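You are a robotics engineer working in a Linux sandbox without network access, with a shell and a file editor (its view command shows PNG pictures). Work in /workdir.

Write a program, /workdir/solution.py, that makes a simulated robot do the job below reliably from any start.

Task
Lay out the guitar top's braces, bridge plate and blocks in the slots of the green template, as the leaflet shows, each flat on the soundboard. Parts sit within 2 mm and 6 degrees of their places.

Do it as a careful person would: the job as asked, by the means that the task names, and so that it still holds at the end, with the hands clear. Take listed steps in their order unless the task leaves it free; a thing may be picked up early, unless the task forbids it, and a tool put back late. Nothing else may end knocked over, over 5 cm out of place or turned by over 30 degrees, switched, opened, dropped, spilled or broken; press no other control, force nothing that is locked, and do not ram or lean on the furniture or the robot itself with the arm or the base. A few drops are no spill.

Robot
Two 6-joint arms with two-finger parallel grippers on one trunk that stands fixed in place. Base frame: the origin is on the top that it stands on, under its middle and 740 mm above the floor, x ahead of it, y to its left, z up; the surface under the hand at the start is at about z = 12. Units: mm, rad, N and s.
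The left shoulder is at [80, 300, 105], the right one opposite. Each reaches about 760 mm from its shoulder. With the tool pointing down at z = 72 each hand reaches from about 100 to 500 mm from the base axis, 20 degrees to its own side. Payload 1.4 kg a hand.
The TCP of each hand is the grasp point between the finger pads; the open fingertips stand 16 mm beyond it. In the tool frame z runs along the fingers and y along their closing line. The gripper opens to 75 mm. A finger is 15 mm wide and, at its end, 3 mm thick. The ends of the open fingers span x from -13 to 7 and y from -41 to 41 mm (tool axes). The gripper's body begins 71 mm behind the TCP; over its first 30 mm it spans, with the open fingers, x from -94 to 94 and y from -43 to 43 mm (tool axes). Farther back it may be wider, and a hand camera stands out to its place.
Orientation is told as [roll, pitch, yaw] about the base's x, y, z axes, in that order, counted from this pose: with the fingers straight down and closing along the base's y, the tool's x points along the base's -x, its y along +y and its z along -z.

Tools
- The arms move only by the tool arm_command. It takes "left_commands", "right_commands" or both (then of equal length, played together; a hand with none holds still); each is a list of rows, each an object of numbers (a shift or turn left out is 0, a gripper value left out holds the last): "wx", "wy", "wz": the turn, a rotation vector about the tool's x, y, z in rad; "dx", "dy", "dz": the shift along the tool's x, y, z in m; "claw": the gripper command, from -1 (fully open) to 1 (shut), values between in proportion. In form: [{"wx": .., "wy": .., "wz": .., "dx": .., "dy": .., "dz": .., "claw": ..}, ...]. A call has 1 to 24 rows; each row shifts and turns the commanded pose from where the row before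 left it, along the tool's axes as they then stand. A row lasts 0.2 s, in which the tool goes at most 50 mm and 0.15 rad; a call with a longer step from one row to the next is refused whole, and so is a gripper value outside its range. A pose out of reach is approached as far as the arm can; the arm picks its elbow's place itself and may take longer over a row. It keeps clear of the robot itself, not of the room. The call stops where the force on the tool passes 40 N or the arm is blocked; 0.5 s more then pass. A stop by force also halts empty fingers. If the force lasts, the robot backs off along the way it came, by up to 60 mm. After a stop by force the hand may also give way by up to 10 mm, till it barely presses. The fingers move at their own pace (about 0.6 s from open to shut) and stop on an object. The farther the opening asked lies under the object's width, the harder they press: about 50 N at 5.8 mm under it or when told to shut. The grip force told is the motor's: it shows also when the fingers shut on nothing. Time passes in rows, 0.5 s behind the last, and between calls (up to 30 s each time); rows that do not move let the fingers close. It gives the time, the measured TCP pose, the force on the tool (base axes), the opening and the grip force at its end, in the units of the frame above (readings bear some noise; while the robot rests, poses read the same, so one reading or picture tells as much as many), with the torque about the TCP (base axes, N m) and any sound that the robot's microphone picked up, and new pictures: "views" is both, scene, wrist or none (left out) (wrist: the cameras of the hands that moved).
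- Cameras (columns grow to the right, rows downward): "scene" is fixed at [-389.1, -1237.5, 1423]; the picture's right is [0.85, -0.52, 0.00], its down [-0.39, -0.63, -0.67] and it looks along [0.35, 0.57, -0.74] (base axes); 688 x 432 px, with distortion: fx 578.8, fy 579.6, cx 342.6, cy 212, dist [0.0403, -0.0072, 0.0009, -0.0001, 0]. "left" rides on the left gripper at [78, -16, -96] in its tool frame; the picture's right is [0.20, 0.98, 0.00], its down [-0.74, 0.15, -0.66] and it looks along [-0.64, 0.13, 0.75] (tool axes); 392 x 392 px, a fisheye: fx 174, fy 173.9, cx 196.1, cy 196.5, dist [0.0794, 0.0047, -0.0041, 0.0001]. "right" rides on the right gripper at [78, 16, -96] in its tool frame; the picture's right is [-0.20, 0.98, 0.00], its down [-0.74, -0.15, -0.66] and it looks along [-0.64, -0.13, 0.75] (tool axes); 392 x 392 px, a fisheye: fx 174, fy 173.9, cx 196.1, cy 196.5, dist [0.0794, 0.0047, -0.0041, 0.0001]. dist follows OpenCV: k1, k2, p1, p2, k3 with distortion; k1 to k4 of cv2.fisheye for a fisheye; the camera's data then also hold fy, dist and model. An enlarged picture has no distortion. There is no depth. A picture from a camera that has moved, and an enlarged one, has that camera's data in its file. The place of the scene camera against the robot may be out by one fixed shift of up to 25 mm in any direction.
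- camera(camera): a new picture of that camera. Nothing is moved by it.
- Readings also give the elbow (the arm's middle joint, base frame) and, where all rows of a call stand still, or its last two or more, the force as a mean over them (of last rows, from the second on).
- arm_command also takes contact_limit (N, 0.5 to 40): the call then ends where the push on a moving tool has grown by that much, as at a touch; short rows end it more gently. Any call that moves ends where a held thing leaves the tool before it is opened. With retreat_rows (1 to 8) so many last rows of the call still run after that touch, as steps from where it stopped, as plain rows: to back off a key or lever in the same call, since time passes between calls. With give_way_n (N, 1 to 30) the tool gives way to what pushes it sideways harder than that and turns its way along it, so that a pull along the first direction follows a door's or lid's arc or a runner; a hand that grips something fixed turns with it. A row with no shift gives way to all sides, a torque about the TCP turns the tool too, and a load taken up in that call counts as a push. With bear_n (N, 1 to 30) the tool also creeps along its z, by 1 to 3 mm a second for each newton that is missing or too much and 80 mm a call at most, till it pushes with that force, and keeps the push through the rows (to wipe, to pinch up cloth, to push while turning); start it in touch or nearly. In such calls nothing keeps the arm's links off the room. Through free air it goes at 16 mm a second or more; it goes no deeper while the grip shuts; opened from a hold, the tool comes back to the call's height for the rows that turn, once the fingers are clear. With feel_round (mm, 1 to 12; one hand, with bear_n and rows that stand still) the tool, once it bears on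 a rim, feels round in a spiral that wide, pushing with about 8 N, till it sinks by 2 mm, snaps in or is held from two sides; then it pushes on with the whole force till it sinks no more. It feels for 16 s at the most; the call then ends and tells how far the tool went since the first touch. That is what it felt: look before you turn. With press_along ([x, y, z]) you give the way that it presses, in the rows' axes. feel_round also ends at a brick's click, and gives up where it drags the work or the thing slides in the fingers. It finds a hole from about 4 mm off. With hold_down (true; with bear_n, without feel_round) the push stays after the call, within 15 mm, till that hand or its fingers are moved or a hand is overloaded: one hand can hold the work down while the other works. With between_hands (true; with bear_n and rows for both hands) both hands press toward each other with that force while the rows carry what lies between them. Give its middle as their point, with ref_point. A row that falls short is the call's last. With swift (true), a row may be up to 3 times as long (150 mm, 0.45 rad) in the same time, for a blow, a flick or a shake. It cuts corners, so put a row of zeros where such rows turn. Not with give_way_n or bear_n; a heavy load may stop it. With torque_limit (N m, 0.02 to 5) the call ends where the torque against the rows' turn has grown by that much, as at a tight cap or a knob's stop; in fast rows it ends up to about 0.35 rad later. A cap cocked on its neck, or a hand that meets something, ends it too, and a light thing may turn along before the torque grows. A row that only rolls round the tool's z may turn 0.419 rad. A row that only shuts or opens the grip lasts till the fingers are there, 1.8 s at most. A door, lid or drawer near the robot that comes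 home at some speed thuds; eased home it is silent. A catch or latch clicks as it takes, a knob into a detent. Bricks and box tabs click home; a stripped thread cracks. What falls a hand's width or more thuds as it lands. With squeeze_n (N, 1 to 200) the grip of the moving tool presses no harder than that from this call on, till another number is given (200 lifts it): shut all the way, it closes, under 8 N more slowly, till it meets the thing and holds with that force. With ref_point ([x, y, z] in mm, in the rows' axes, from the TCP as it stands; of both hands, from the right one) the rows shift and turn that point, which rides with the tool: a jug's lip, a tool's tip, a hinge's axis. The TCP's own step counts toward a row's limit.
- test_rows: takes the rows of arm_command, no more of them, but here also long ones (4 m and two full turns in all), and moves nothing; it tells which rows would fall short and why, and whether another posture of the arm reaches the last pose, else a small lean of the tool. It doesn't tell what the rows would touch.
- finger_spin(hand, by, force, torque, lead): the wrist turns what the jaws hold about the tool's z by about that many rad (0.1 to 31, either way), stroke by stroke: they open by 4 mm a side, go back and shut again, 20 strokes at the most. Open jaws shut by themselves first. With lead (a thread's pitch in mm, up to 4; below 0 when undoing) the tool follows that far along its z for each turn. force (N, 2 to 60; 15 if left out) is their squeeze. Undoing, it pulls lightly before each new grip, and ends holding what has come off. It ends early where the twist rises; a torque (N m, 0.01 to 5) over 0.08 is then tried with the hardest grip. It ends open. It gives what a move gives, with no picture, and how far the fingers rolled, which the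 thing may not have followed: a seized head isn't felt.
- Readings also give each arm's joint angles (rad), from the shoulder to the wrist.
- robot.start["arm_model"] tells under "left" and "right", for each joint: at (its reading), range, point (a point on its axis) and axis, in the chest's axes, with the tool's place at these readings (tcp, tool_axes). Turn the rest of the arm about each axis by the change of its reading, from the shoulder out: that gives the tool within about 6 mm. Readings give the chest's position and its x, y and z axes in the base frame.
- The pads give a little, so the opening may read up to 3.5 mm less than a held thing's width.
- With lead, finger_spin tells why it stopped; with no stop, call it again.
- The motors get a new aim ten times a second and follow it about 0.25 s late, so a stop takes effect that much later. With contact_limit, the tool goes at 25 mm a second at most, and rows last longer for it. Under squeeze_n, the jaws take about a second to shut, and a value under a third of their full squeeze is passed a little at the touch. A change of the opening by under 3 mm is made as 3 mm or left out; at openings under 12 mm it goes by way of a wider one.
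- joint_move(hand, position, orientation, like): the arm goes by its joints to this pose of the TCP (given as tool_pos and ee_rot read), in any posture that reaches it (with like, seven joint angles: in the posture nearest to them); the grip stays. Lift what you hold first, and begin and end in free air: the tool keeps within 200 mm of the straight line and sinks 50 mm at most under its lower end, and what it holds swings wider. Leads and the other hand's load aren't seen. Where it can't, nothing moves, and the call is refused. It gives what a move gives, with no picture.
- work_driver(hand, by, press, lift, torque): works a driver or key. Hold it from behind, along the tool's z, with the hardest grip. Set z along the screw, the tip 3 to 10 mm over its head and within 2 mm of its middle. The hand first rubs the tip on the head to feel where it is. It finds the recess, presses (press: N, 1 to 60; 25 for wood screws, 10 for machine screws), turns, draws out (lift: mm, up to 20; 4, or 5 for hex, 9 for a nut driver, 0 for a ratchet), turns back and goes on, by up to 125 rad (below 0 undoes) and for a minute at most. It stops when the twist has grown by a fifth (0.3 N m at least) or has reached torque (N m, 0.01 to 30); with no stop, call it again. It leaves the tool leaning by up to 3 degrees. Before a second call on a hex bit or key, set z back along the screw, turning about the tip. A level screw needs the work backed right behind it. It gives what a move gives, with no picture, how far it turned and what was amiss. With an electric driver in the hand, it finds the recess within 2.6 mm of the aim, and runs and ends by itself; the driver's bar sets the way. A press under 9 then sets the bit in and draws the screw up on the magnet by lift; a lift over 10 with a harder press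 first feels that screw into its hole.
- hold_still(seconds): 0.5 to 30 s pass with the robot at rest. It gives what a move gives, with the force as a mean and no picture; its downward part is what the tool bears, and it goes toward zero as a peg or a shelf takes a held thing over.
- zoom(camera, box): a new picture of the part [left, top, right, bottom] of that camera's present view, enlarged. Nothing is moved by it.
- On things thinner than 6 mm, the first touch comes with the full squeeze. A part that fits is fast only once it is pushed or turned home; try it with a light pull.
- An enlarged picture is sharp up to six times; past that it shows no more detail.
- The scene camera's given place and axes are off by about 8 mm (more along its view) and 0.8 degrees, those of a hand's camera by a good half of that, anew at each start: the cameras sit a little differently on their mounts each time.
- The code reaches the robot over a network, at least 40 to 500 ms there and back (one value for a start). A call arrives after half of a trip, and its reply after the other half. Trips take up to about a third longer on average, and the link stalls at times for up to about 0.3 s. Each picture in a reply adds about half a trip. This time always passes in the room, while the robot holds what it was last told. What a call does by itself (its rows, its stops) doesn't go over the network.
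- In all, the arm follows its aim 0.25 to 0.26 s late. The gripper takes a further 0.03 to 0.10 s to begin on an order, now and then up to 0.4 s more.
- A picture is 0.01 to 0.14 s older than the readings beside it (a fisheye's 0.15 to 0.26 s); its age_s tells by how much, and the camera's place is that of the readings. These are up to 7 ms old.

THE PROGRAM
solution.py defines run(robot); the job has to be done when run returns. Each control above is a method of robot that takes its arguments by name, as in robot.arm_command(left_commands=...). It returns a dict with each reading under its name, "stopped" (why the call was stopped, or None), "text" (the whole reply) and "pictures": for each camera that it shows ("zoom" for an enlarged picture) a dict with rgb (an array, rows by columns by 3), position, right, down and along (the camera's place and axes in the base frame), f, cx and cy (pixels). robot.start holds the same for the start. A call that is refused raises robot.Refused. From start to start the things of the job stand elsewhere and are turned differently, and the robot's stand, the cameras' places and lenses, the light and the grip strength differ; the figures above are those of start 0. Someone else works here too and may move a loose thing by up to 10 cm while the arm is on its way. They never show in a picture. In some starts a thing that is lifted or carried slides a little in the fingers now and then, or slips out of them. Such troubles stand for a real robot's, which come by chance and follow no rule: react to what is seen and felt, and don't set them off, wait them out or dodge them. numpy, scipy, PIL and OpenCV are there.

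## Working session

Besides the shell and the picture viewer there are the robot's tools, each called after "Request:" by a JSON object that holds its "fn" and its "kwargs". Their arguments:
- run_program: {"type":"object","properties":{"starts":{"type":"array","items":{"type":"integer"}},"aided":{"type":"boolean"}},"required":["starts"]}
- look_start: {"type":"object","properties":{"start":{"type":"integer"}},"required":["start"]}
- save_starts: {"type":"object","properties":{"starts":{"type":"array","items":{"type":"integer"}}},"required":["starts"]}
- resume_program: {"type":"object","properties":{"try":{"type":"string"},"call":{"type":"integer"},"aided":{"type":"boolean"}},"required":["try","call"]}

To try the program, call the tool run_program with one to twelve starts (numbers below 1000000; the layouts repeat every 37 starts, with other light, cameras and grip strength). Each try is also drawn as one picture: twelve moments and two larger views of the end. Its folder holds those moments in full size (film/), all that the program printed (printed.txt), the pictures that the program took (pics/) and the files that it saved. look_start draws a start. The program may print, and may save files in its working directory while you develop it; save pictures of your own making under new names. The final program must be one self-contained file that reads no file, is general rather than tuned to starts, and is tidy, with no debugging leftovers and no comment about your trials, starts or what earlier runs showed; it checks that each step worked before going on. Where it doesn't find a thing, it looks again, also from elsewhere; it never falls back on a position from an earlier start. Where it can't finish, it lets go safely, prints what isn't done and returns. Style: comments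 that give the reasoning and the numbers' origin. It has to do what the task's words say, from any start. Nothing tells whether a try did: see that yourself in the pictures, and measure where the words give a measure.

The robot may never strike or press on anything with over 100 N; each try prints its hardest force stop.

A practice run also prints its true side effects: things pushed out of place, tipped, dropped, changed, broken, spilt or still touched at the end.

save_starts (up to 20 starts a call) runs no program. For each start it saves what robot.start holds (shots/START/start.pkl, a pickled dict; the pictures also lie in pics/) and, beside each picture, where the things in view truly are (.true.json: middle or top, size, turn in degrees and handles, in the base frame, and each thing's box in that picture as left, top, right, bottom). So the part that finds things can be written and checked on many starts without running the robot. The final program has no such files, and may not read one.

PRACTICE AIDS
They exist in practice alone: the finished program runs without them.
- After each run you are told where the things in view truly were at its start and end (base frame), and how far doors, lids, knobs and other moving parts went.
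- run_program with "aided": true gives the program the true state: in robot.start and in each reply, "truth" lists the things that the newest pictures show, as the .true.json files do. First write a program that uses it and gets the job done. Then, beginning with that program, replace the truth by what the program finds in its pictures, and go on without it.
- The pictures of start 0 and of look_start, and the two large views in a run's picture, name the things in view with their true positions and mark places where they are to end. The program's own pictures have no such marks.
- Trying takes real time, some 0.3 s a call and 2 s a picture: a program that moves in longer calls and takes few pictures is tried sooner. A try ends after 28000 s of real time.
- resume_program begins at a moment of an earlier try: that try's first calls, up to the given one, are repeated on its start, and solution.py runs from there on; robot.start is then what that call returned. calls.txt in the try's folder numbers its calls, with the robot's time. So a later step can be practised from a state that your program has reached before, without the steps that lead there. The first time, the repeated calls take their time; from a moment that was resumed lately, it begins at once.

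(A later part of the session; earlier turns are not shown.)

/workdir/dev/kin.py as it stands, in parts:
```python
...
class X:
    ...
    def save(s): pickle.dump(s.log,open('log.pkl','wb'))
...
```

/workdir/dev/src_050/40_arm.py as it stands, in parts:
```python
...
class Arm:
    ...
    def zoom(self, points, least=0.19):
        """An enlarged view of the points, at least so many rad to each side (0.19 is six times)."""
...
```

```bash
cd /workdir; cat src/20_kit*; head -c 1500 runs/050_start106/calls.txt; wc runs/050_start106/calls.txt; ls runs/050_start106/pics | head
```

```text
# ----------------------------------------------------------------------------------------------
# The kit. The parts' overall sizes are the nominal ones; their tapers and notches, and the
# template's outline and slots, are measured in enlarged pictures.
# A part's frame lies in the middle of its underside: x along it, y across it (the way it is
# gripped), z up. The template's frame lies on its upper face where the two long slots cross,
# with x toward the end block.
# ----------------------------------------------------------------------------------------------

TEMPLATE_HEIGHT = 19.0  # upper face over the bench
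SLOT_DEPTH = 4.0
BOARD_HEIGHT = 12.0  # of the work board under the soundboard
BOARD = (np.array([-190.0, -159.0, -TEMPLATE_HEIGHT]), np.array([230.0, 159.0, 0.0]))  # with all on it
SOUND_HOLE = (-64.0, 35.0)  # x of its middle, radius
HALF_OUTLINE = np.array([
    (-183.1, 0.0), (-182.5, 24.0), (-181.0, 43.0), (-178.7, 58.5), (-176.1, 69.8), (-171.6, 80.4),
    (-164.6, 90.8), (-155.6, 99.9), (-145.4, 107.4), (-135.2, 112.4), (-123.1, 115.6), (-110.5, 116.1),
    (-98.0, 114.4), (-86.6, 112.0), (-75.5, 108.8), (-65.8, 105.1), (-56.2, 100.5), (-47.0, 97.9),
    (-37.5, 97.1), (-29.5, 98.2), (-20.5, 101.3), (-12.2, 104.9), (-3.4, 109.3), (5.5, 114.4),
    (14.0, 119.9), (23.6, 125.4), (35.4, 131.4), (45.4, 136.0), (57.3, 140.8), (68.5, 144.4),
    (81.1, 147.5), (93.0, 149.6), (105.7, 150.9), (119.4, 150.9), (131.4, 149.7), (143.3, 147.3),
    (156.3, 143.4), (167.8, 137.8), (178.5, 130.0), (188.2, 120.4), (197.0, 108.8), (203.9, 97.4),
    (210.0, 84.4), (214.8, 70.5), (218.2, 55.6), (220.5, 41.0), (222.1, 25.2), (222.9, 10.0), (223.0, 0.0)])
OUTLINE = np.vstack([HALF_OUTLINE, HALF_OUTLINE[-2:0:-1] * [1, -1]])
NOTCH_X = -40.0  # both cross braces are notched 100 mm from their end at the sound hole
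STAND_HEIGHT = 8.0  # of the stands on which the thin parts are served
LOW_THINGS = 32.0  # the height of everything on the bench but the blocks and the leaflets
TOE_HEIGHT = 5.4  # of a tapered part at its ends
EDGE_ROUNDING = 0.7
WIDEST_GRIP = 68.0  # the gripper opens to 75 mm, and each finger needs some room


class Stance:
    """A way for a part to lie on a level floor, and the side across which it is then gripped.

    Its frame lies on the floor under the part's middle, with y along the closing line.
    """

    def __init__(self, shape, rotation):
        self.shape = shape
        self.length, self.width, self.height = (abs(rotation[:3, :3]) @ shape.size).round(3)
        self.pose = shift(z=self.height / 2) @ rotation @ shift(*-shape.middle)  # of the part
        self.across, self.up = rotation[1:3, :3].round()  # in the part's axes
        self.upright = self.up[2] == 1

    def spread(self, *values):
        """Shifts along and turns about this frame's axes, told in those of the part."""
        return (np.reshape(values, (2, 3)) @ abs(self.pose[:3, :3])).ravel()


class Shape:
    """A wooden part, taken as convex. A tapered one's top slopes down toward both ends."""

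    def __init__(self, name, size, wood, tapered=False, notch=None, footprint=None, play=(0.6, 0.4)):
        self.name, self.wood, self.notch = name, wood, notch
        self.size = np.array(size, float)
        self.length, self.width, self.height = self.size
        self.taper = min(0.3 * self.length, 55.0) if tapered else 0.0  # the length of a slope
        self.play = np.array(play)  # room in its slot at each end and each side
        self.thin = self.height < 8  # little of it stands out of the slot
        self.tall = self.height > LOW_THINGS
        self.reversible = notch is None and footprint is None
        # Its square corners, by end and side: one of these leads the way into its slot.
        self.leads = list(itertools.product((1, -1), (-1, 1) if footprint is None else (-1,)))
        if footprint is None:
            footprint = np.array([(1, 1), (-1, 1), (-1, -1), (1, -1)]) * self.size[:2] / 2
        self.footprint = np.array(footprint, float)
        levels = [(0, 0), (0, TOE_HEIGHT), (self.taper, self.height)] if tapered else [(0, 0), (0, self.height)]
        self.corners = np.array([(x - np.sign(x) * inset, y, z) for inset, z in levels for x, y in self.footprint])
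        self.middle = np.array([0, 0, self.height / 2])
        spine = np.linspace(-self.length / 2, self.length / 2, int(self.length / 20) + 2)[1:-1]
        self.outline = np.vstack([self.corners, np.outer(spine, (1, 0, 0))])  # for clearance checks
        faces = [*turn(0, np.radians([0, 90, 180, 270])), *turn(1, np.radians([] if tapered else [90, 270]))]
        stances = (Stance(self, turn(2, yaw) @ face) for face in faces for yaw in (0, np.pi / 2))
        self.stances = [stance for stance in stances if max(stance.width, stance.height) < WIDEST_GRIP]
        hull = ConvexHull(self.corners)
        self.planes = np.unique(hull.equations.round(6), axis=0)
        # Points along all edges, each with the edge's direction and the normals of its two faces.
        on_plane = np.abs(self.corners @ self.planes[:, :3].T + self.planes[:, 3]) < 1e-2
        samples = []
        for i, j in itertools.combinations(range(len(self.corners)), 2):
            faces = self.planes[on_plane[i] & on_plane[j], :3]
            if len(faces) == 2:
                span = self.corners[j] - self.corners[i]
                count = int(np.clip(np.sqrt(4 * norm(span)), 2, norm(span) / 1.2))
                for along in np.linspace(1.2, norm(span) - 1.2, count):
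                    samples.append([self.corners[i] + unit(span) * along, unit(span), *faces])
        self.edge_points, self.edge_ways, self.faces_a, self.faces_b = np.transpose(samples, (1, 0, 2))

    def stances_at(self, pose):
        """The stances on the face that is most nearly down in a pose."""
        nearest = max(self.stances, key=lambda stance: stance.up @ pose[2, :3])
        return [stance for stance in self.stances if stance.up @ nearest.up == 1]

    def right_way_up(self, pose):
        """Parts without a taper are the same upside down."""
        return pose @ shift(z=self.height) @ turn(1, np.pi) if pose[2, 2] < 0 and not self.taper else pose

    def rim(self, eyes):
        """For eyes in the part's frame: which edge points are on its outline, and the way out of that."""
        sight = eyes[..., None, :] - self.edge_points
        outward = unit(np.cross(self.edge_ways, sight))
        outward *= np.sign(dot(outward, self.faces_a + self.faces_b))[..., None]
        return dot(sight, self.faces_a) * dot(sight, self.faces_b) < 0, outward

    def contour(self, eye):
        """Points of its outline as an eye sees it, each with the way along and the way out."""
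        use, outward = self.rim(eye)
        # The outline runs along the rounding of an edge, a little inside the sharp corner.
        axis = (self.faces_a + self.faces_b) / (1 + dot(self.faces_a, self.faces_b))[:, None]
        return (self.edge_points + EDGE_ROUNDING * (outward - axis))[use], self.edge_ways[use], outward[use]

    def distance(self, points):
        """About how far points (in the part's frame) lie outside it; never too much."""
        return (points @ self.planes[:, :3].T + self.planes[:, 3]).max(-1)


FLAT_BRACE = Shape("flat brace", (140, 15, 6.5), "pale")
BRIDGE_PLATE = Shape("bridge plate", (112, 34, 4), "red", play=(0.5, 0.5),
                     footprint=[(56, -17), (56, -11), (28, 17), (-28, 17), (-56, -11), (-56, -17)])
LOWER_CROSS = Shape("lower cross brace", (280, 8, 16), "pale", tapered=True, notch="up")
UPPER_CROSS = Shape("upper cross brace", (280, 8, 16), "pale", tapered=True, notch="down")
LONG_FINGER = Shape("long finger brace", (58, 7, 12), "pale", tapered=True)
SHORT_FINGER = Shape("short finger brace", (40, 7, 12), "pale", tapered=True)
LONG_TONE = Shape("long tone bar", (170, 7, 14), "pale", tapered=True)
SHORT_TONE = Shape("short tone bar", (130, 7, 14), "pale", tapered=True)
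TRANSVERSE = Shape("transverse bar", (190, 12, 16), "pale", tapered=True)
NECK_BLOCK = Shape("neck block", (56, 26, 58), "red", play=(0.4, 0.6))
END_BLOCK = Shape("end block", (56, 15, 66), "red", play=(0.4, 0.6))
SPACER = Shape("maple spacer", (60, 5, 9), "pale")  # of another kit, but easily taken for a finger brace


class Slot:
    def __init__(self, shape, turned, x, y, yaw):
        """A slot at (x, y, yaw in degrees) in the template's axes turned by so many degrees."""
        self.shape = shape
        self.seat = turn(2, np.radians(turned)) @ flat_pose(x, y, -SLOT_DEPTH, np.radians(yaw))
        self.seats = [self.seat, self.seat @ turn(2, np.pi)] if shape.reversible else [self.seat]
        rim = shape.footprint * (1 + 2 * shape.play / shape.size[:2])
        self.rim = place(self.seat, np.c_[rim, np.zeros(len(rim))])[:, :2]


# In the order of the leaflet's steps 2 to 8.
SLOTS = [
    Slot(FLAT_BRACE, 0, -137, 0, 90), Slot(BRIDGE_PLATE, 0, 59, 0, 90),
    Slot(LOWER_CROSS, 45, 40, 0, 0), Slot(UPPER_CROSS, -45, 40, 0, 0),
    Slot(LONG_FINGER, 45, 84, 38, 90), Slot(SHORT_FINGER, 45, 130, 29, 90),
    Slot(LONG_FINGER, -45, 84, -38, 90), Slot(SHORT_FINGER, -45, 130, -29, 90),
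    Slot(LONG_TONE, 0, 125, -12, -70), Slot(SHORT_TONE, 0, 152, 30, -70),
    Slot(TRANSVERSE, 0, -114, 0, 90),
    Slot(NECK_BLOCK, 0, -163, 0, 90), Slot(END_BLOCK, 0, 208, 0, 90),
]
SHAPES = list(dict.fromkeys(slot.shape for slot in SLOTS))
1 1.3 s arm_command
2 1.6 s zoom
3 3.4 s arm_command
4 3.6 s zoom
5 5.3 s arm_command
6 5.6 s zoom
7 11.9 s arm_command
8 13.3 s arm_command
9 13.6 s zoom
10 15.3 s arm_command
11 15.6 s zoom
12 17.3 s arm_command
13 17.6 s zoom
14 23.9 s arm_command
15 28.7 s arm_command
16 29.0 s camera
17 32.1 s arm_command
18 32.4 s camera
19 35.5 s arm_command
20 35.7 s camera
21 38.9 s arm_command
22 39.1 s camera
23 42.2 s arm_command
24 42.5 s camera
25 46.6 s arm_command
26 51.8 s arm_command
27 52.1 s camera
28 55.2 s arm_command
29 55.5 s camera
30 58.6 s arm_command
31 58.9 s camera
32 62.0 s arm_command
33 62.3 s camera
34 65.4 s arm_command
35 65.7 s camera
36 69.9 s arm_command
37 70.8 s camera
38 76.6 s arm_command
39 76.8 s zoom
40 82.8 s arm_command
41 83.1 s zoom
42 88.4 s arm_command
43 88.7 s zoom
44 91.8 s arm_command
45 92.1 s zoom
46 97.8 s arm_command
47 102.8 s arm_command
48 103.1 s zoom
49 108.6 s arm_command
50 108.9 s zoom
51 114.9 s arm_command
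52 119.1 s arm_command
53 119.4 s zoom
54 125.2 s arm_command
55 125.5 s zoom
56 130.9 s arm_command
57 136.9 s arm_command
58 138.1 s arm_command
59 138.3 s zoom
60 143.9 s arm_command
61 144.2 s zoom
62 150.3 s arm_command
63 153.9 s arm_command
64 154.2 s zoom
65 158.9 s arm_command
66 159.2 s zoom
67 166.7 s arm_command
68 167.0 s camera
69 167.8 s zoom
70 168.5 s zoom
71 171.8 s arm_command
72 172.1 s camera
73 172.9 s zoom
74 177.1 s arm_command
75 177.3 s camera
76 178.1 s zoom
77 181.3 s arm_command
78 181.6 s cam 2992 11968 71213 runs/050_start106/calls.txt
000_left.json
000_left.png
000_right.json
000_right.png
000_scene.json
000_scene.png
002_zoom.json
002_zoom.png
004_zoom.json
004_zoom.png
```

```bash
cd /workdir; ls dev | tr '\n' ' '; cat > dev/sheet.py <<'E'
import sys,glob,os
from PIL import Image, ImageDraw
run,a,b,step=sys.argv[1],int(sys.argv[2]),int(sys.argv[3]),int(sys.argv[4])
kind=sys.argv[5] if len(sys.argv)>5 else ''
S=int(sys.argv[6]) if len(sys.argv)>6 else 250
fs=sorted(glob.glob(f'/workdir/runs/{run}/pics/*.png'),key=lambda f:int(os.path.basename(f).split('_')[0]))
fs=[f for f in fs if a<=int(os.path.basename(f).split('_')[0])<=b and (kind in ('','all') or any(k in os.path.basename(f) for k in kind.split(',')))][::step]
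n=len(fs); cols=max(1,1500//S); rows=(n+cols-1)//cols
im=Image.new('RGB',(cols*S,rows*S))
for i,f in enumerate(fs):
    p=Image.open(f).convert('RGB'); p.thumbnail((S,S)); 
    if max(p.size)<S: p=p.resize((int(p.size[0]*S/max(p.size)),int(p.size[1]*S/max(p.size))))
    ImageDraw.Draw(p).text((3,3),os.path.basename(f),fill=(255,0,0)); im.paste(p,((i%cols)*S,(i//cols)*S))
if os.path.exists('/workdir/view/a.png'): os.remove('/workdir/view/a.png')
im.save('/workdir/view/a.png'); print(n)
E
python dev/sheet.py 050_start106 350 900 7 left,right 250
```

```text
006_start25.pkl 006_start3.pkl __pycache__ an2.py an3.py an4.py cal25.pkl camx.py devlog.py e10.py e20.py e21.py e22.py e23.py e5.py e6.py e7.py e8.py e9.py ed.py exp1.py exp2.py exp3.py exp4.py final_050.py final_before_tidy.py home.py ins.sh kin.py layouts.py lib.py mont.py plot.py s.sh sg.py sim.py src_028 src_033 src_040 src_042 src_047 src_048 src_049 src_050 sum.sh t1.py t10.py t11.py t12.py t13.py t14.py t15.py t16.py t17.py t18.py t19.py t2.py t20.py t21.py t22.py t23.py t24.py t25.py t26.py t27.py t28.py t29.py t3.py t30.py t31.py t32.py t33.py t34.py t35.py t36.py t37.py t38.py t39.py t4.py t40.py t41.py t42.py t43.py t44.py t45.py t46.py t47.py t48.py t49.py t5.py t50.py t51.py t52.py t53.py t54.py t55.py t56.py t57.py t58.py t59.py t6.py t60.py t61.py t62.py t63.py t64.py t65.py t7.py t8.py t9.py templates.pkl tfit0.py tm.py tr.py trials.py v1.py w.sh 7
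```

View /workdir/view/a.png

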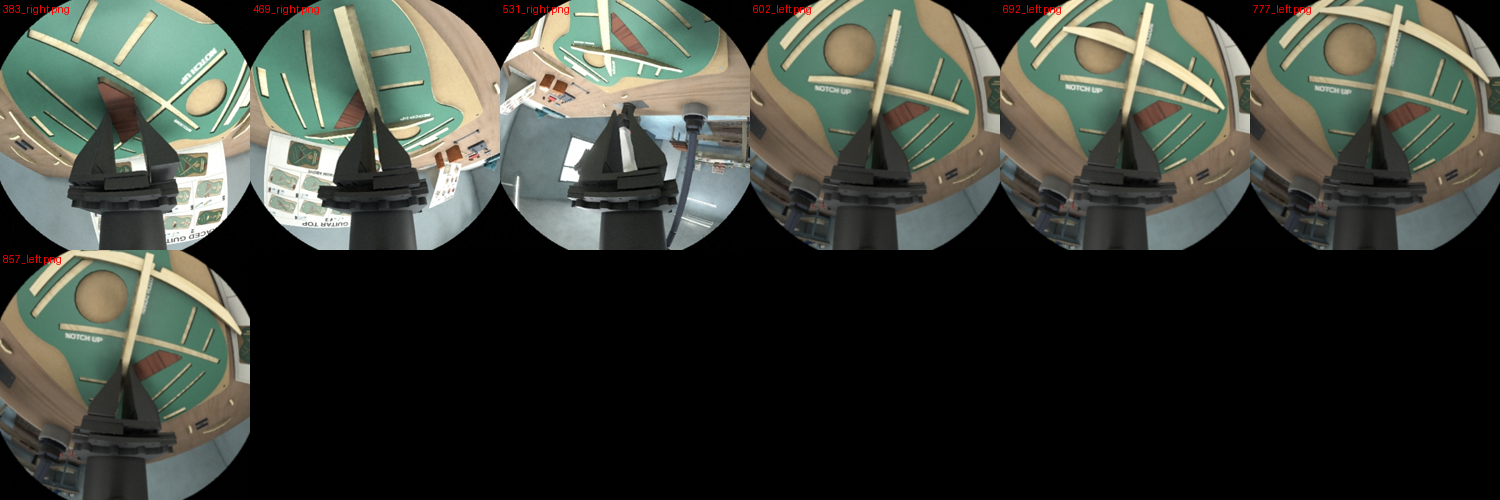

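```bash
cd /workdir; python dev/sheet.py 050_start106 440 700 1 left,right 250; sed -n '440,640p' runs/050_start106/calls.txt | awk '{printf "%s:%s:%s ",$1,$2,substr($4,1,3)}'
```

```text
24
440:944.6:arm 441:950.2:arm 442:951.7:arm 443:953.9:arm 444:957.1:arm 445:957.4:cam 446:957.8:zoo 447:961.0:arm 448:964.5:arm 449:967.9:arm 450:973.5:arm 451:976.1:arm 452:978.3:arm 453:981.5:arm 454:981.7:cam 455:982.1:zoo 456:985.1:arm 457:988.5:arm 458:992.1:arm 459:997.7:arm 460:999.3:arm 461:1000.9:arm 462:1002.4:arm 463:1005.0:arm 464:1011.3:arm 465:1012.5:arm 466:1016.8:arm 467:1017.1:zoo 468:1017.5:cam 469:1023.5:arm 470:1024.9:arm 471:1025.1:zoo 472:1025.5:cam 473:1030.5:arm 474:1036.7:arm 475:1040.7:arm 476:1041.0:zoo 477:1041.4:cam 478:1047.5:arm 479:1050.7:arm 480:1051.0:zoo 481:1051.4:cam 482:1057.2:arm 483:1061.6:arm 484:1061.9:zoo 485:1062.3:cam 486:1065.0:arm 487:1070.7:arm 488:1075.0:arm 489:1078.2:arm 490:1078.5:zoo 491:1081.0:arm 492:1081.3:zoo 493:1083.5:arm 494:1085.0:arm 495:1086.6:arm 496:1088.2:arm 497:1089.8:arm 498:1091.3:arm 499:1092.9:arm 500:1094.5:arm 501:1096.1:arm 502:1097.7:arm 503:1099.2:arm 504:1101.6:arm 505:1101.9:zoo 506:1104.3:arm 507:1105.8:arm 508:1109.0:arm 509:1109.3:cam 510:1109.7:zoo 511:1113.1:arm 512:1116.5:arm 513:1119.8:arm 514:1125.5:arm 515:1127.2:arm 516:1129.4:arm 517:1132.6:arm 518:1132.9:cam 519:1133.3:zoo 520:1136.5:arm 521:1139.9:arm 522:1143.3:arm 523:1148.8:arm 524:1150.6:arm 525:1152.8:arm 526:1156.0:arm 527:1156.3:cam 528:1156.7:zoo 529:1159.9:arm 530:1163.2:arm 531:1166.6:arm 532:1172.2:arm 533:1174.0:arm 534:1176.2:arm 535:1179.3:arm 536:1179.6:cam 537:1180.0:zoo 538:1183.4:arm 539:1186.8:arm 540:1190.4:arm 541:1195.9:arm 542:1198.1:arm 543:1200.3:arm 544:1203.5:arm 545:1203.7:cam 546:1204.1:zoo 547:1207.5:arm 548:1210.9:arm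 549:1214.3:arm 550:1219.9:arm 551:1221.7:arm 552:1224.3:arm 553:1230.4:arm 554:1236.0:arm 555:1239.3:arm 556:1242.5:arm 557:1245.3:arm 558:1246.9:arm 559:1248.5:arm 560:1250.0:arm 561:1251.6:arm 562:1253.2:arm 563:1254.8:arm 564:1256.4:arm 565:1259.2:arm 566:1261.8:arm 567:1264.4:arm 568:1264.7:cam 569:1270.7:arm 570:1271.0:cam 571:1271.7:zoo 572:1272.4:zoo 573:1274.8:arm 574:1279.6:arm 575:1282.8:arm 576:1283.1:zoo 577:1285.6:arm 578:1285.9:zoo 579:1288.0:arm 580:1289.6:arm 581:1291.2:arm 582:1292.7:arm 583:1294.3:arm 584:1295.9:arm 585:1297.5:arm 586:1299.1:arm 587:1300.7:arm 588:1302.2:arm 589:1304.8:arm 590:1305.1:zoo 591:1311.4:arm 592:1317.0:arm 593:1320.4:arm 594:1321.9:arm 595:1325.1:arm 596:1325.4:cam 597:1325.8:zoo 598:1329.0:arm 599:1332.4:arm 600:1336.0:arm 601:1341.6:arm 602:1343.5:arm 603:1345.7:arm 604:1348.9:arm 605:1349.2:cam 606:1349.6:zoo 607:1353.2:arm 608:1356.6:arm 609:1360.0:arm 610:1365.6:arm 611:1367.4:arm 612:1369.7:arm 613:1372.8:arm 614:1373.1:cam 615:1373.5:zoo 616:1377.0:arm 617:1380.4:arm 618:1383.7:arm 619:1389.3:arm 620:1391.3:arm 621:1393.5:arm 622:1396.7:arm 623:1396.9:cam 624:1397.3:zoo 625:1401.0:arm 626:1404.4:arm 627:1408.1:arm 628:1413.7:arm 629:1415.8:arm 630:1418.0:arm 631:1421.2:arm 632:1421.4:cam 633:1421.8:zoo 634:1425.5:arm 635:1428.9:arm 636:1432.3:arm 637:1437.9:arm 638:1439.7:arm 639:1442.2:arm 640:1448.2:arm 
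```

View /workdir/view/a.png

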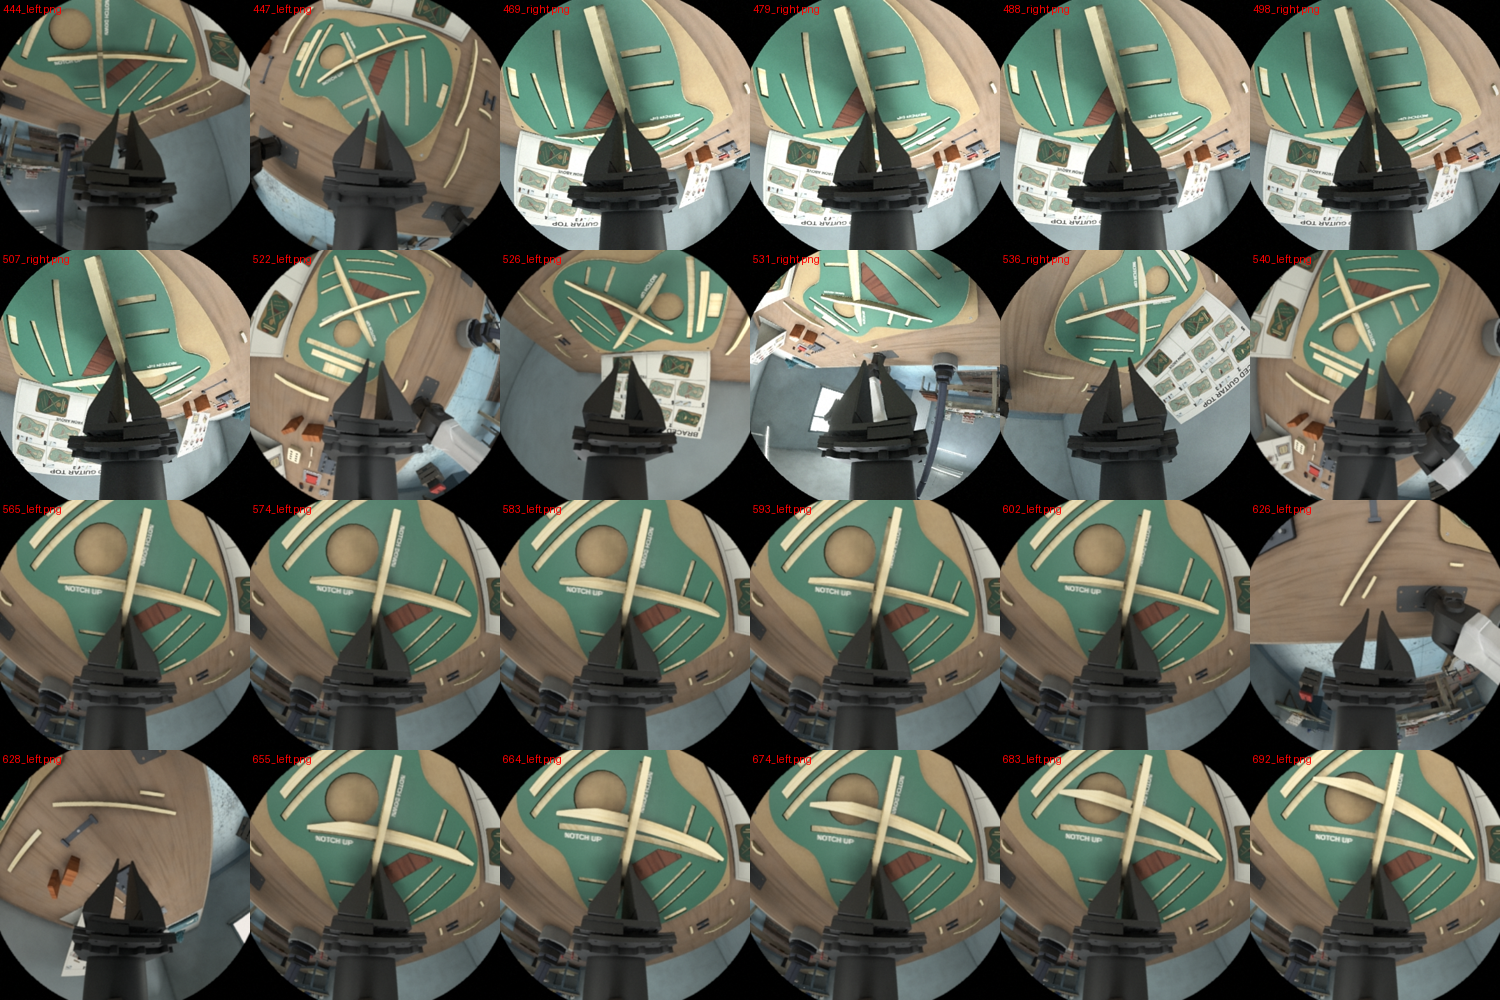

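```bash
cd /workdir; ls runs/050_start106/pics/*.png | xargs -n1 basename | awk -F_ '$1>=380 && $1<=470' | tr '\n' ' '; python dev/sheet.py 050_start106 385 470 1 all 300
```

```text
383_right.png 384_zoom.png 394_right.png 402_zoom.png 403_left.png 405_zoom.png 406_left.png 412_zoom.png 414_zoom.png 422_zoom.png 426_left.png 427_zoom.png 443_zoom.png 444_left.png 446_zoom.png 447_left.png 454_zoom.png 456_zoom.png 465_zoom.png 469_right.png 470_zoom.png 19
```

View /workdir/view/a.png

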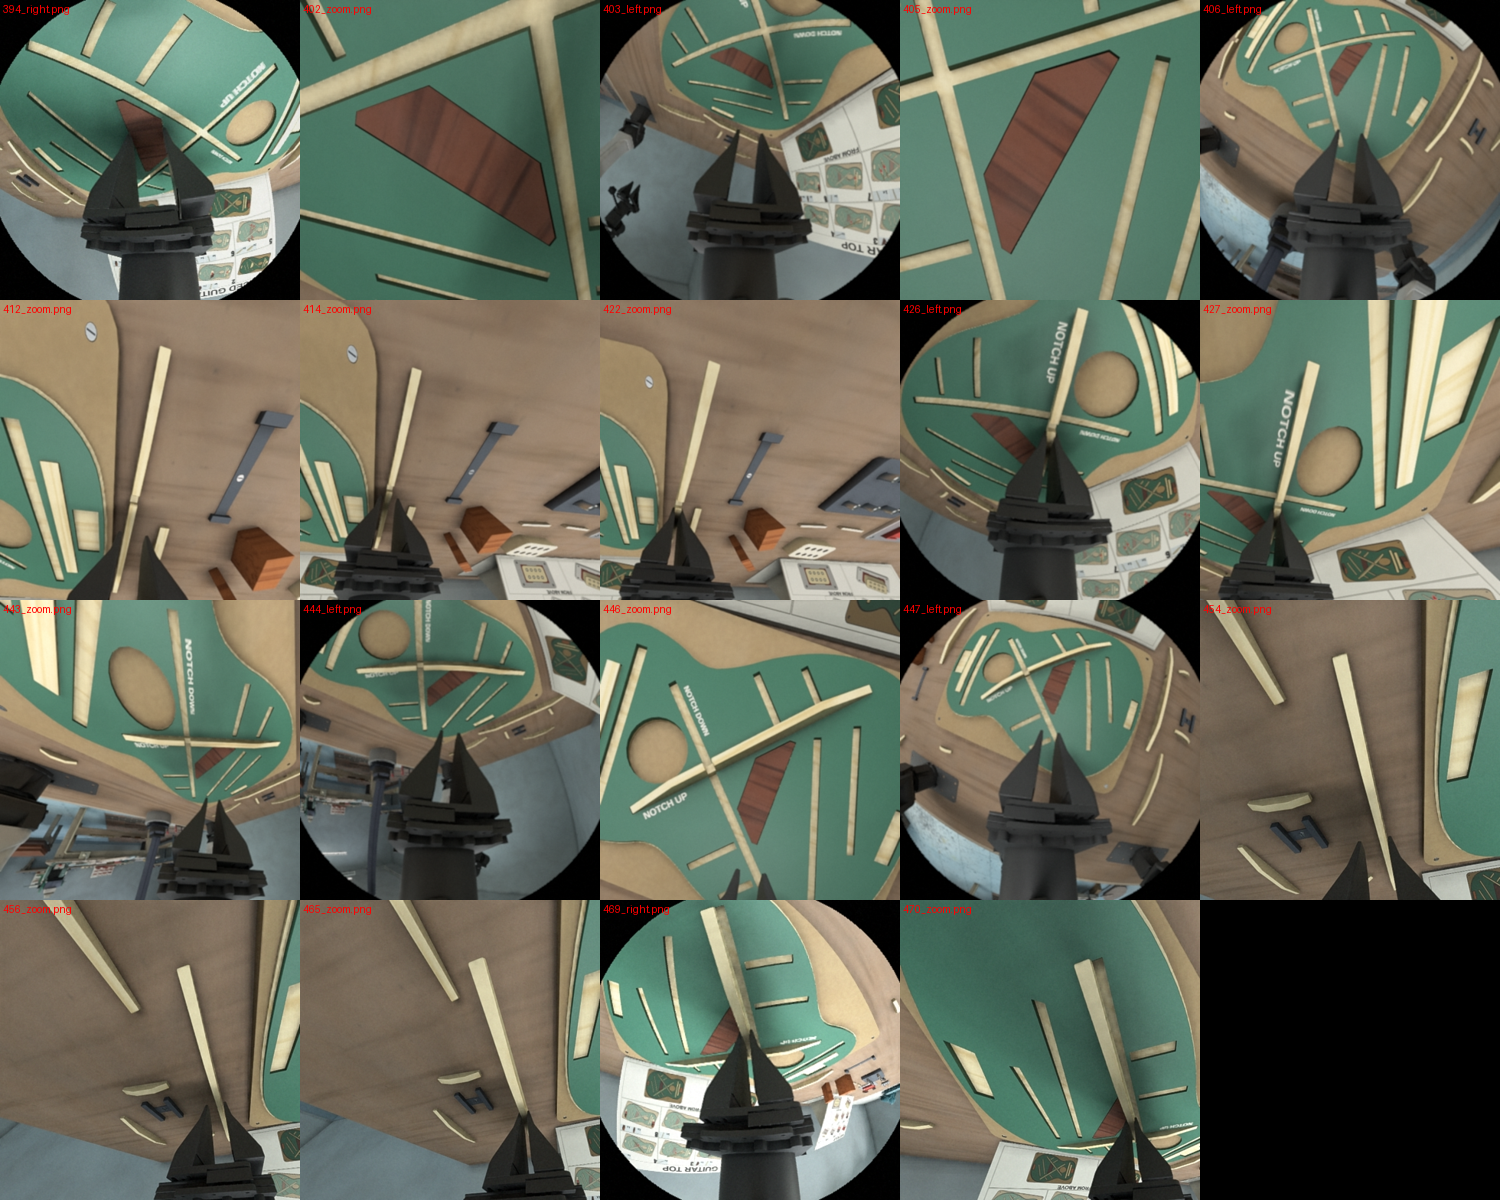

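```bash
cd /workdir; python - <<'E'
from PIL import Image, ImageDraw
import os,glob
d='runs/050_start106/pics/'
fs=['469_right','479_right','488_right','498_right','507_right']
im=Image.new('RGB',(1500,1300))
for i,f in enumerate(fs):
    p=Image.open(d+f+'.png').convert('RGB').crop((40,130,340,270)).resize((750,350),Image.LANCZOS); ImageDraw.Draw(p).text((3,3),f,fill=(255,0,0)); im.paste(p,((i%2)*750,(i//2)*350))
zs=[f for f in sorted(glob.glob(d+'5[12]*zoom.png')) if 515<int(os.path.basename(f)[:-9])<530]
print(zs)
p=Image.open(zs[0]).convert('RGB'); p=p.resize((600,600)); im.paste(p,(750,700))
os.remove('view/a.png'); im.save('view/a.png')
E
```

```text
['runs/050_start106/pics/521_zoom.png', 'runs/050_start106/pics/525_zoom.png']
```

View /workdir/view/a.png

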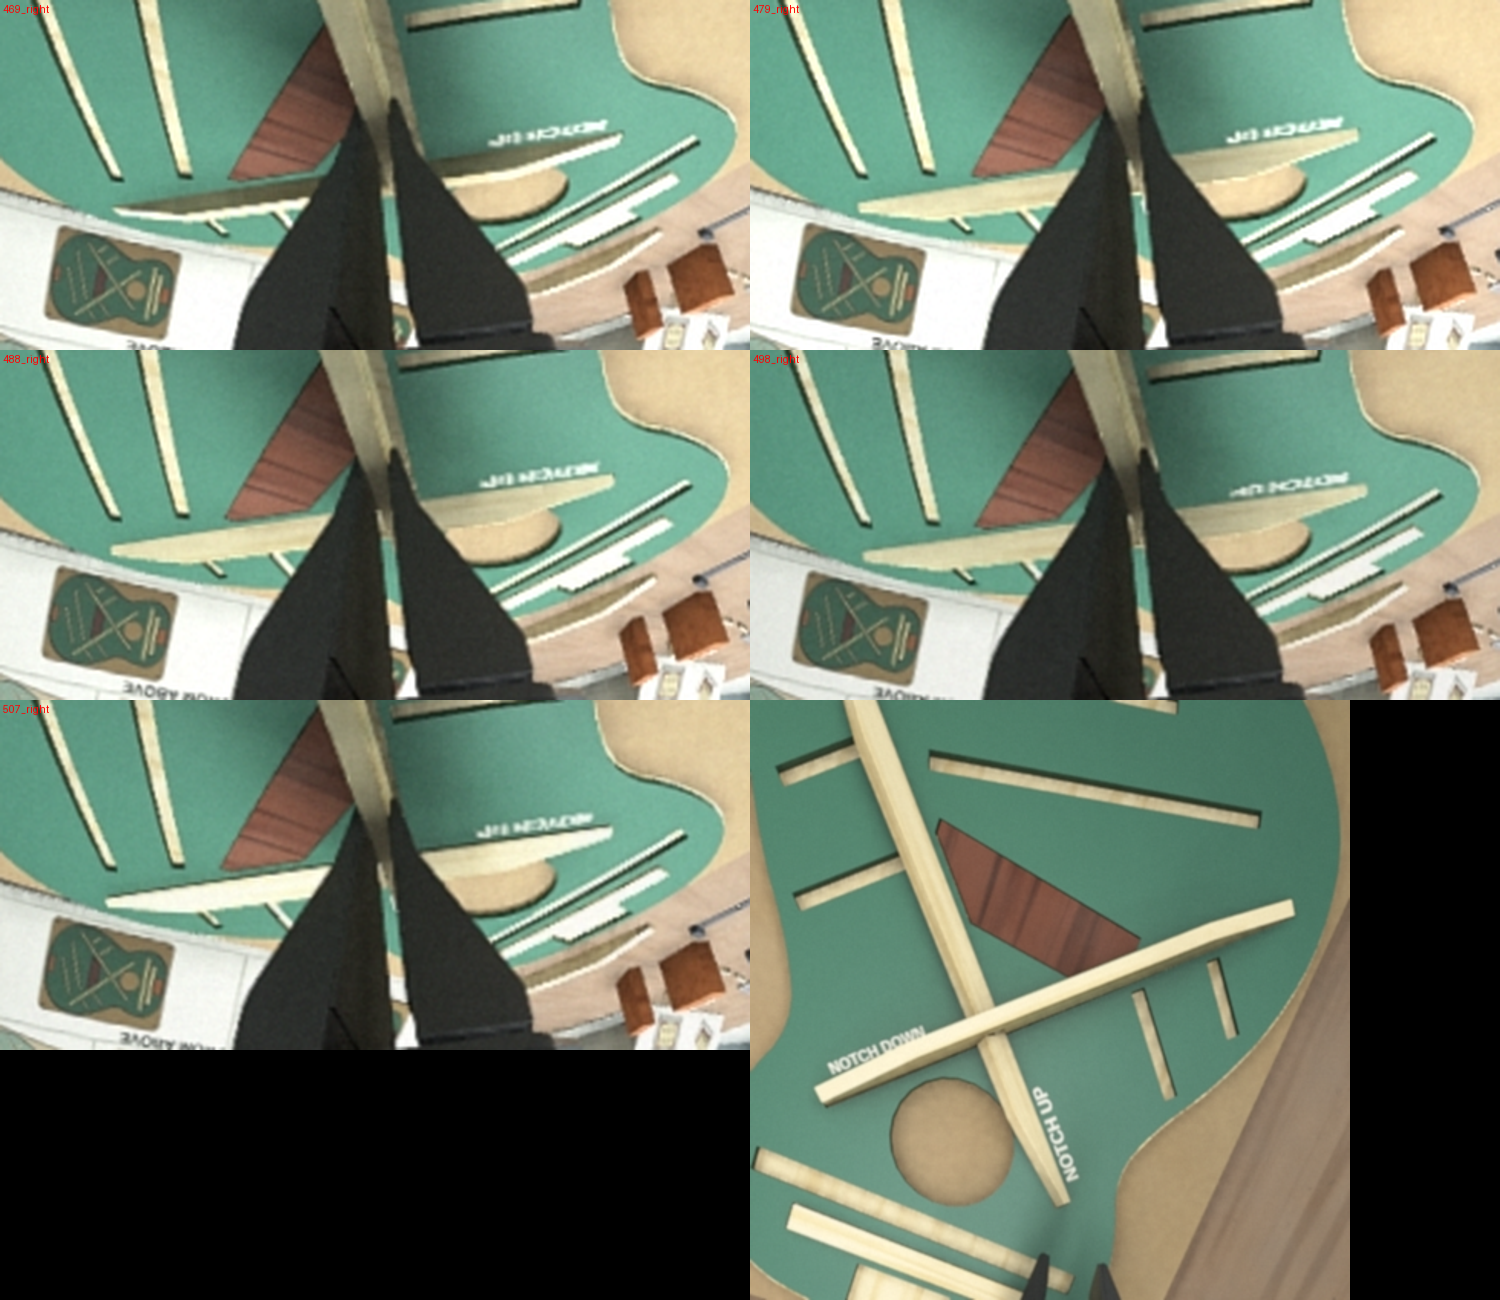

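```bash
cd /workdir; ls runs | sed 's/_.*//' | uniq -c | tr '\n' ' '; for r in runs/04[4-9]_* runs/051_*; do [ -f $r/log.txt ] && echo "$(basename $r) $(grep -c 'OFF upper' $r/log.txt)"; done | awk '{printf "%s:%s ",$1,$2}'; echo; grep -h -B3 'OFF upper' runs/049_*/log.txt | grep -v '^--' | cut -c1-130 | head -60
```

```text
      1 002       1 004       1 005       2 006       1 007       6 008       2 009       1 010       2 011       4 012       1 013       4 014       2 015       1 016       1 017       1 018       1 019       2 020       2 021       2 022       1 023       2 024       2 025       2 026       4 027      12 028       4 029       4 030       1 031       1 032      10 033       1 034       1 035       1 036       1 037       1 038       1 039      12 040       1 041       1 042       1 043       1 044       1 045       1 046      12 047      12 048      12 049      12 050       2 051 044_start60:0 045_start44:0 046_start60:0 047_start45:1 047_start46:1 047_start47:1 047_start48:1 047_start49:1 047_start50:1 047_start51:1 047_start52:6 047_start53:3 047_start54:1 047_start55:1 047_start56:2 048_start57:1 048_start58:1 048_start59:1 048_start61:1 048_start62:1 048_start63:1 048_start65:1 048_start66:1 048_start67:1 048_start69:1 048_start70:1 048_start72:1 049_start101:1 049_start105:1 049_start108:1 049_start73:1 049_start75:1 049_start76:1 049_start77:1 049_start78:1 049_start79:1 049_start80:1 049_start81:1 049_start97:1 051_start106:2 051_start82:1 
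[515] end [[0.9 -0.9 -7.7] [4.7 -0.9 37.8]] F [-4. 3. 4.]
[517] glide off [-1.5 -0.4 1.9] dq [3. -8. 4. 4. -9. -4.] F [-3. 0.3 5.5]
[517] home [[1.5 0.5 -0.3] [1.5 0.6 -1.9]] F [2. 2. 5.]
[517] OFF upper cross brace [1.5 -0.6 -1.1] [-3. 0.3 5.5] tips 6.35
[376] end [[-0.6 -0.6 -5.6] [3.1 0.2 39.9]] F [-7. -0. 3.]
[378] glide off [1.3 -0.5 2.3] dq [-6. -4. -5. 4. 4. -2.] F [1. 1.2 3.8]
[378] home [[-0.7 -0.3 -1.2] [-0.7 -2.4 -0.1]] F [-2. 0. 4.]
[378] OFF upper cross brace [-0.7 1.2 -0.7] [1. 1.2 3.8] tips 6.29
[360] end [[-0.3 -1.1 -8.5] [3.6 -1.7 38.1]] F [-7. -1. 3.]
[362] glide off [-0.3 -0.4 1.6] dq [-1. -4. -2. 5. -1. -4.] F [-3.8 -1.3 1.2]
[362] home [[0.5 0.4 -1.3] [0.5 -0.6 -1.4]] F [4. 2. 1.]
[362] OFF upper cross brace [0.5 0.1 -1.4] [-3.8 -1.3 1.2] tips 6.73
[436] end [[0.3 -0.8 -11.4] [4.2 0. 34.9]] F [-2. 4. 0.]
[438] glide off [-0.9 -0.2 2.1] dq [-1. -9. 4. 1. -1. -1.] F [-3.6 0.9 7.1]
[438] home [[0.7 0.8 -1.1] [0.8 0.2 -0.9]] F [2. 3. 7.]
[438] OFF upper cross brace [0.8 -0.4 -0.9] [-3.6 0.9 7.1] tips 6.0
[325] end [[2.3 -2. -1.8] [6.1 1. 44. ]] F [-2. 4. 1.]
[327] glide off [-0.3 0.6 3.5] dq [3. -3. -7. 7. -7. -1.] F [-3. -9.5 -1. ]
[327] home [[0.1 -0.6 -0.3] [0.1 -0.8 1.9]] F [3. 9. -1.]
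[327] OFF upper cross brace [0.1 -0.7 0.5] [-3. -9.5 -1. ] tips 6.86
[420] end [[0.6 -0.9 -7.7] [4.4 -1.6 38.3]] F [-5. 4. 4.]
[422] glide off [-1.2 -0.5 1.5] dq [-6. -7. -1. 7. 4. 5.] F [-4.6 0.6 1.1]
[422] home [[1.2 0.8 -1.9] [1.2 0.3 -0.9]] F [3. 4. 1.]
[422] OFF upper cross brace [1.2 -0.6 -1.5] [-4.6 0.6 1.1] tips 6.72
[398] end [[-1.2 -0.9 -9. ] [2.7 -0.4 37.6]] F [-6. -0. 2.]
[400] glide off [-0.2 -0.6 2.2] dq [-1. -6. -2. 6. -3. -4.] F [-1.4 1.7 5.9]
[400] home [[0.6 0.2 -0.9] [0.6 -1. -0.8]] F [-0. 2. 6.]
[400] OFF upper cross brace [0.6 0.3 -0.8] [-1.4 1.7 5.9] tips 6.89
[410] end [[-1.2 -0.7 -9.5] [3.1 0.4 39.1]] F [-4. 1. 1.]
[412] glide off [-0.5 -0.5 1.6] dq [-2. -8. 1. 3. 0. -1.] F [-1.7 -0.4 -0.6]
[412] home [[0.6 0.3 -1.9] [0.6 -0.5 -0.9]] F [1. 1. -1.]
[412] OFF upper cross brace [0.6 0.1 -1.4] [-1.7 -0.4 -0.6] tips 8.07
[429] end [[-0. -0.9 -6.9] [3.5 -1.4 37.4]] F [-2. 5. 1.]
[431] glide off [-0.7 -0.5 2.2] dq [2. 2. -9. 15. -8. -3.] F [-3.4 1.8 4.7]
[431] home [[1.1 0.3 0.4] [1.1 -0. -2.4]] F [1. 4. 5.]
[431] OFF upper cross brace [1.1 -0.1 -0.8] [-3.4 1.8 4.7] tips 6.95
[375] end [[-2.1 -0.7 -10.3] [2.1 0. 37.7]] F [-4. 1. 2.]
[377] glide off [0. 0.7 3. ] dq [5. -11. -1. 4. -5. -9.] F [-0.8 3.1 11.5]
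[377] home [[-0.6 0.8 -0.6] [-0.6 -0.3 0.7]] F [-2. 3. 12.]
[377] OFF upper cross brace [-0.6 -0.3 0. ] [-0.8 3.1 11.5] tips 4.47
[378] end [[-0.1 -1.2 -8.4] [3.7 -0.8 37.3]] F [-4. 3. 4.]
[380] glide off [-0.8 -0.3 1.8] dq [2. -6. 1. 4. -6. -3.] F [-2.9 -0.7 5.5]
[380] home [[0.9 0.3 -0.7] [0.9 0.2 -1.8]] F [3. 2. 5.]
[380] OFF upper cross brace [0.9 -0.2 -1.2] [-2.9 -0.7 5.5] tips 6.88
[410] end [[-0.7 -0.5 -7.8] [3.1 -1.6 38. ]] F [-3. 3. 4.]
[412] glide off [-0.6 -0.2 2. ] dq [2. -7. 1. 3. -6. -5.] F [-1.6 2.7 3.2]
[412] home [[0.6 0.4 -0.7] [0.6 -0.2 -1.4]] F [-1. 3. 3.]
[412] OFF upper cross brace [0.6 -0.1 -1. ] [-1.6 2.7 3.2] tips 6.52
```

```bash
cd /workdir; for r in 047_start52 047_start53 047_start56 051_start106; do echo == $r; grep -h -E -B7 'OFF upper' runs/$r/log.txt | grep -E 'side|end|home|OFF|plan direct' | cut -c1-120; grep 'plan direct upper' runs/$r/log.txt; done
```

```text
== 047_start52
[403] side [[-3.2 0.1 -1.5] [-0.7 4.7 35.8]] F [-2. -5. 1.]
[404] end [[-1.7 -0.5 -9.3] [2.5 -1. 39.1]] F [-3. 5. 1.]
[406] home [[0.1 -0.3 2.6] [0.1 -0.9 2.3]] F [-3. 3. 15.]
[406] OFF upper cross brace [0.1 0.6 2.5] [0. 4.9 14.5] tips 8.66
[412] side [[-0.4 -0.5 -0.5] [2.1 3.6 36. ]] F [-0. -6. -0.]
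[413] end [[-1.8 -0.5 -9.9] [2.6 1.6 39.2]] F [-8. 2. 2.]
[415] home [[-0. 0.5 2.9] [-0. 0.5 2.9]] F [-3. 2. 17.]
[415] OFF upper cross brace [-0. 0.5 2.9] [3.4 1.3 17. ] tips 8.78
[421] side [[-3.6 0.1 -2. ] [-1.1 5.8 35. ]] F [-1. -5. 2.]
[422] end [[-2.1 -0.1 -9.1] [2.1 -1.5 39.2]] F [-5. -1. 3.]
[424] home [[-0.5 0.8 2.3] [-0.5 -0.4 1.8]] F [-3. 3. 15.]
[424] OFF upper cross brace [-0.4 -0.3 2.1] [0.3 4. 15.4] tips 8.91
[430] side [[-2.4 1.6 -4.8] [0.5 3.5 35.2]] F [2. -4. 3.]
[431] end [[1.1 1.4 -7.4] [4.8 2.6 38.4]] F [-5. 2. -0.]
[433] home [[0.8 0. 2.5] [0.8 0.7 2.5]] F [5. 3. 18.]
[433] OFF upper cross brace [-0.8 -0.4 2.5] [1.4 6.1 17.6] tips 8.94
[439] side [[-0.2 0.3 -0.2] [2.1 2.8 35.5]] F [0. -5. 1.]
[440] end [[-1.6 0.5 -9.4] [2.5 1.4 38.3]] F [-6. 2. 2.]
[442] home [[0.1 0.9 2.7] [0.1 0.6 1.4]] F [-5. 1. 16.]
[442] OFF upper cross brace [0.1 0.8 2.1] [3.9 3.3 16.3] tips 9.08
[480] side [[-2.9 -0.6 -1.9] [-0.4 5.4 34.6]] F [-3. -4. 2.]
[481] end [[-0.7 -1. -9.1] [3.3 -2.3 37.6]] F [-2. 4. 2.]
[483] home [[1. 0.3 0.8] [1. -0.3 -2.3]] F [1. 3. 6.]
[483] OFF upper cross brace [1. -0. -0.7] [-3.1 1.2 5.9] tips 7.34
[375] plan direct upper cross brace 0.22 right [-21.5 -0. 21.1 180. -5. -0. ]
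[459] plan direct upper cross brace 0.17 right [-11.1 -0. 21.5 180. -10. -0. ]
== 047_start53
[398] side [[-3.9 0.6 -2.3] [-1.4 7.9 34.6]] F [-3. -3. 1.]
[399] end [[-0.7 -0.3 -9.1] [3.3 0.5 38.2]] F [-1. 2. -0.]
[401] home [[0.6 0.4 1.6] [0.6 -0. 1.8]] F [-1. 2. 11.]
[401] OFF upper cross brace [0.6 -0.2 1.8] [-1.2 2.1 11. ] tips 7.42
[407] side [[-0.6 0.3 -1. ] [1.7 6.1 34.2]] F [-2. -0. 0.]
[408] end [[-1.7 0.1 -9. ] [2.5 2.3 39.4]] F [-6. 2. 2.]
[410] home [[-0.8 -0.1 0.4] [-0.8 0.5 2. ]] F [-2. 1. 13.]
[410] OFF upper cross brace [-0.8 0.1 1.1] [2.3 0.8 12.6] tips 7.49
[416] side [[-2.9 0.2 -2.7] [-0.2 6.9 36. ]] F [-3. -3. -0.]
[417] end [[-0.9 -0.7 -8.9] [3.2 -1.5 38.8]] F [-6. -0. 3.]
[419] home [[0.4 0.2 0.8] [0.4 -0.2 0.6]] F [2. 2. 9.]
[419] OFF upper cross brace [0.4 -0. 0.7] [-2.3 0. 9.2] tips 7.46
[376] plan direct upper cross brace 0.22 right [-21.5 -0. 21.1 180. -5. -0. ]
== 047_start56
[365] side [[-4.1 0.7 -3.4] [-1.3 6.2 35.8]] F [-4. -4. 1.]
[366] end [[0.4 2.5 -6.9] [4.2 1.1 39. ]] F [-4. 2. 9.]
[368] home [[6.3 2.4 8.4] [6.4 -0.3 1.5]] F [-3. 2. 20.]
[368] OFF upper cross brace [6.4 -1.1 5.1] [0.9 3.4 20.4] tips 7.6
[374] side [[-3.2 0.4 -3.7] [-0.3 5.7 36.2]] F [1. -6. 2.]
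[375] end [[-4.7 -0.9 -12.8] [0. 2.3 38.4]] F [-8. -0. 2.]
[377] home [[-3.2 -0.9 -1.9] [-3.2 -1.3 1. ]] F [-4. 1. 8.]
[377] OFF upper cross brace [-3.2 -1.1 -0.5] [4. 1.8 7.8] tips 7.73
[343] plan direct upper cross brace 0.17 right [-11.1 -0. 21.5 180. -10. -0. ]
== 051_start106
[390] side [[-3.2 1.3 0.1] [-0.4 3.7 39.4]] F [6. -4. -0.]
[391] end [[-0.8 0. -3.7] [3. 0.5 42.4]] F [-7. 2. 3.]
[393] home [[-0.6 -0.3 2.3] [-0.6 -0.1 3.4]] F [1. -0. 8.]
[393] OFF upper cross brace [-0.6 0.2 2.7] [-0.6 -0.7 8. ] tips 7.34
[399] side [[-4.5 1.2 -1.3] [-1.6 3.6 38.5]] F [0. -3. 1.]
[400] end [[-0.8 -0.7 -4.3] [3. 1.1 41.8]] F [-1. 0. 1.]
[402] home [[-0.7 -0.7 -1.4] [-0.7 -0.4 -1.1]] F [6. 2. -0.]
[402] OFF upper cross brace [-0.7 -0.6 -1.3] [-2.5 -6. -0.4] tips 7.72
[366] plan direct upper cross brace 0.64 right [-28.8 -0. 32.3 180. 15. 0. ]
```

```bash
cd /workdir; python dev/sheet.py 050_start106 880 1250 2 left,right 214
```

```text
14
```

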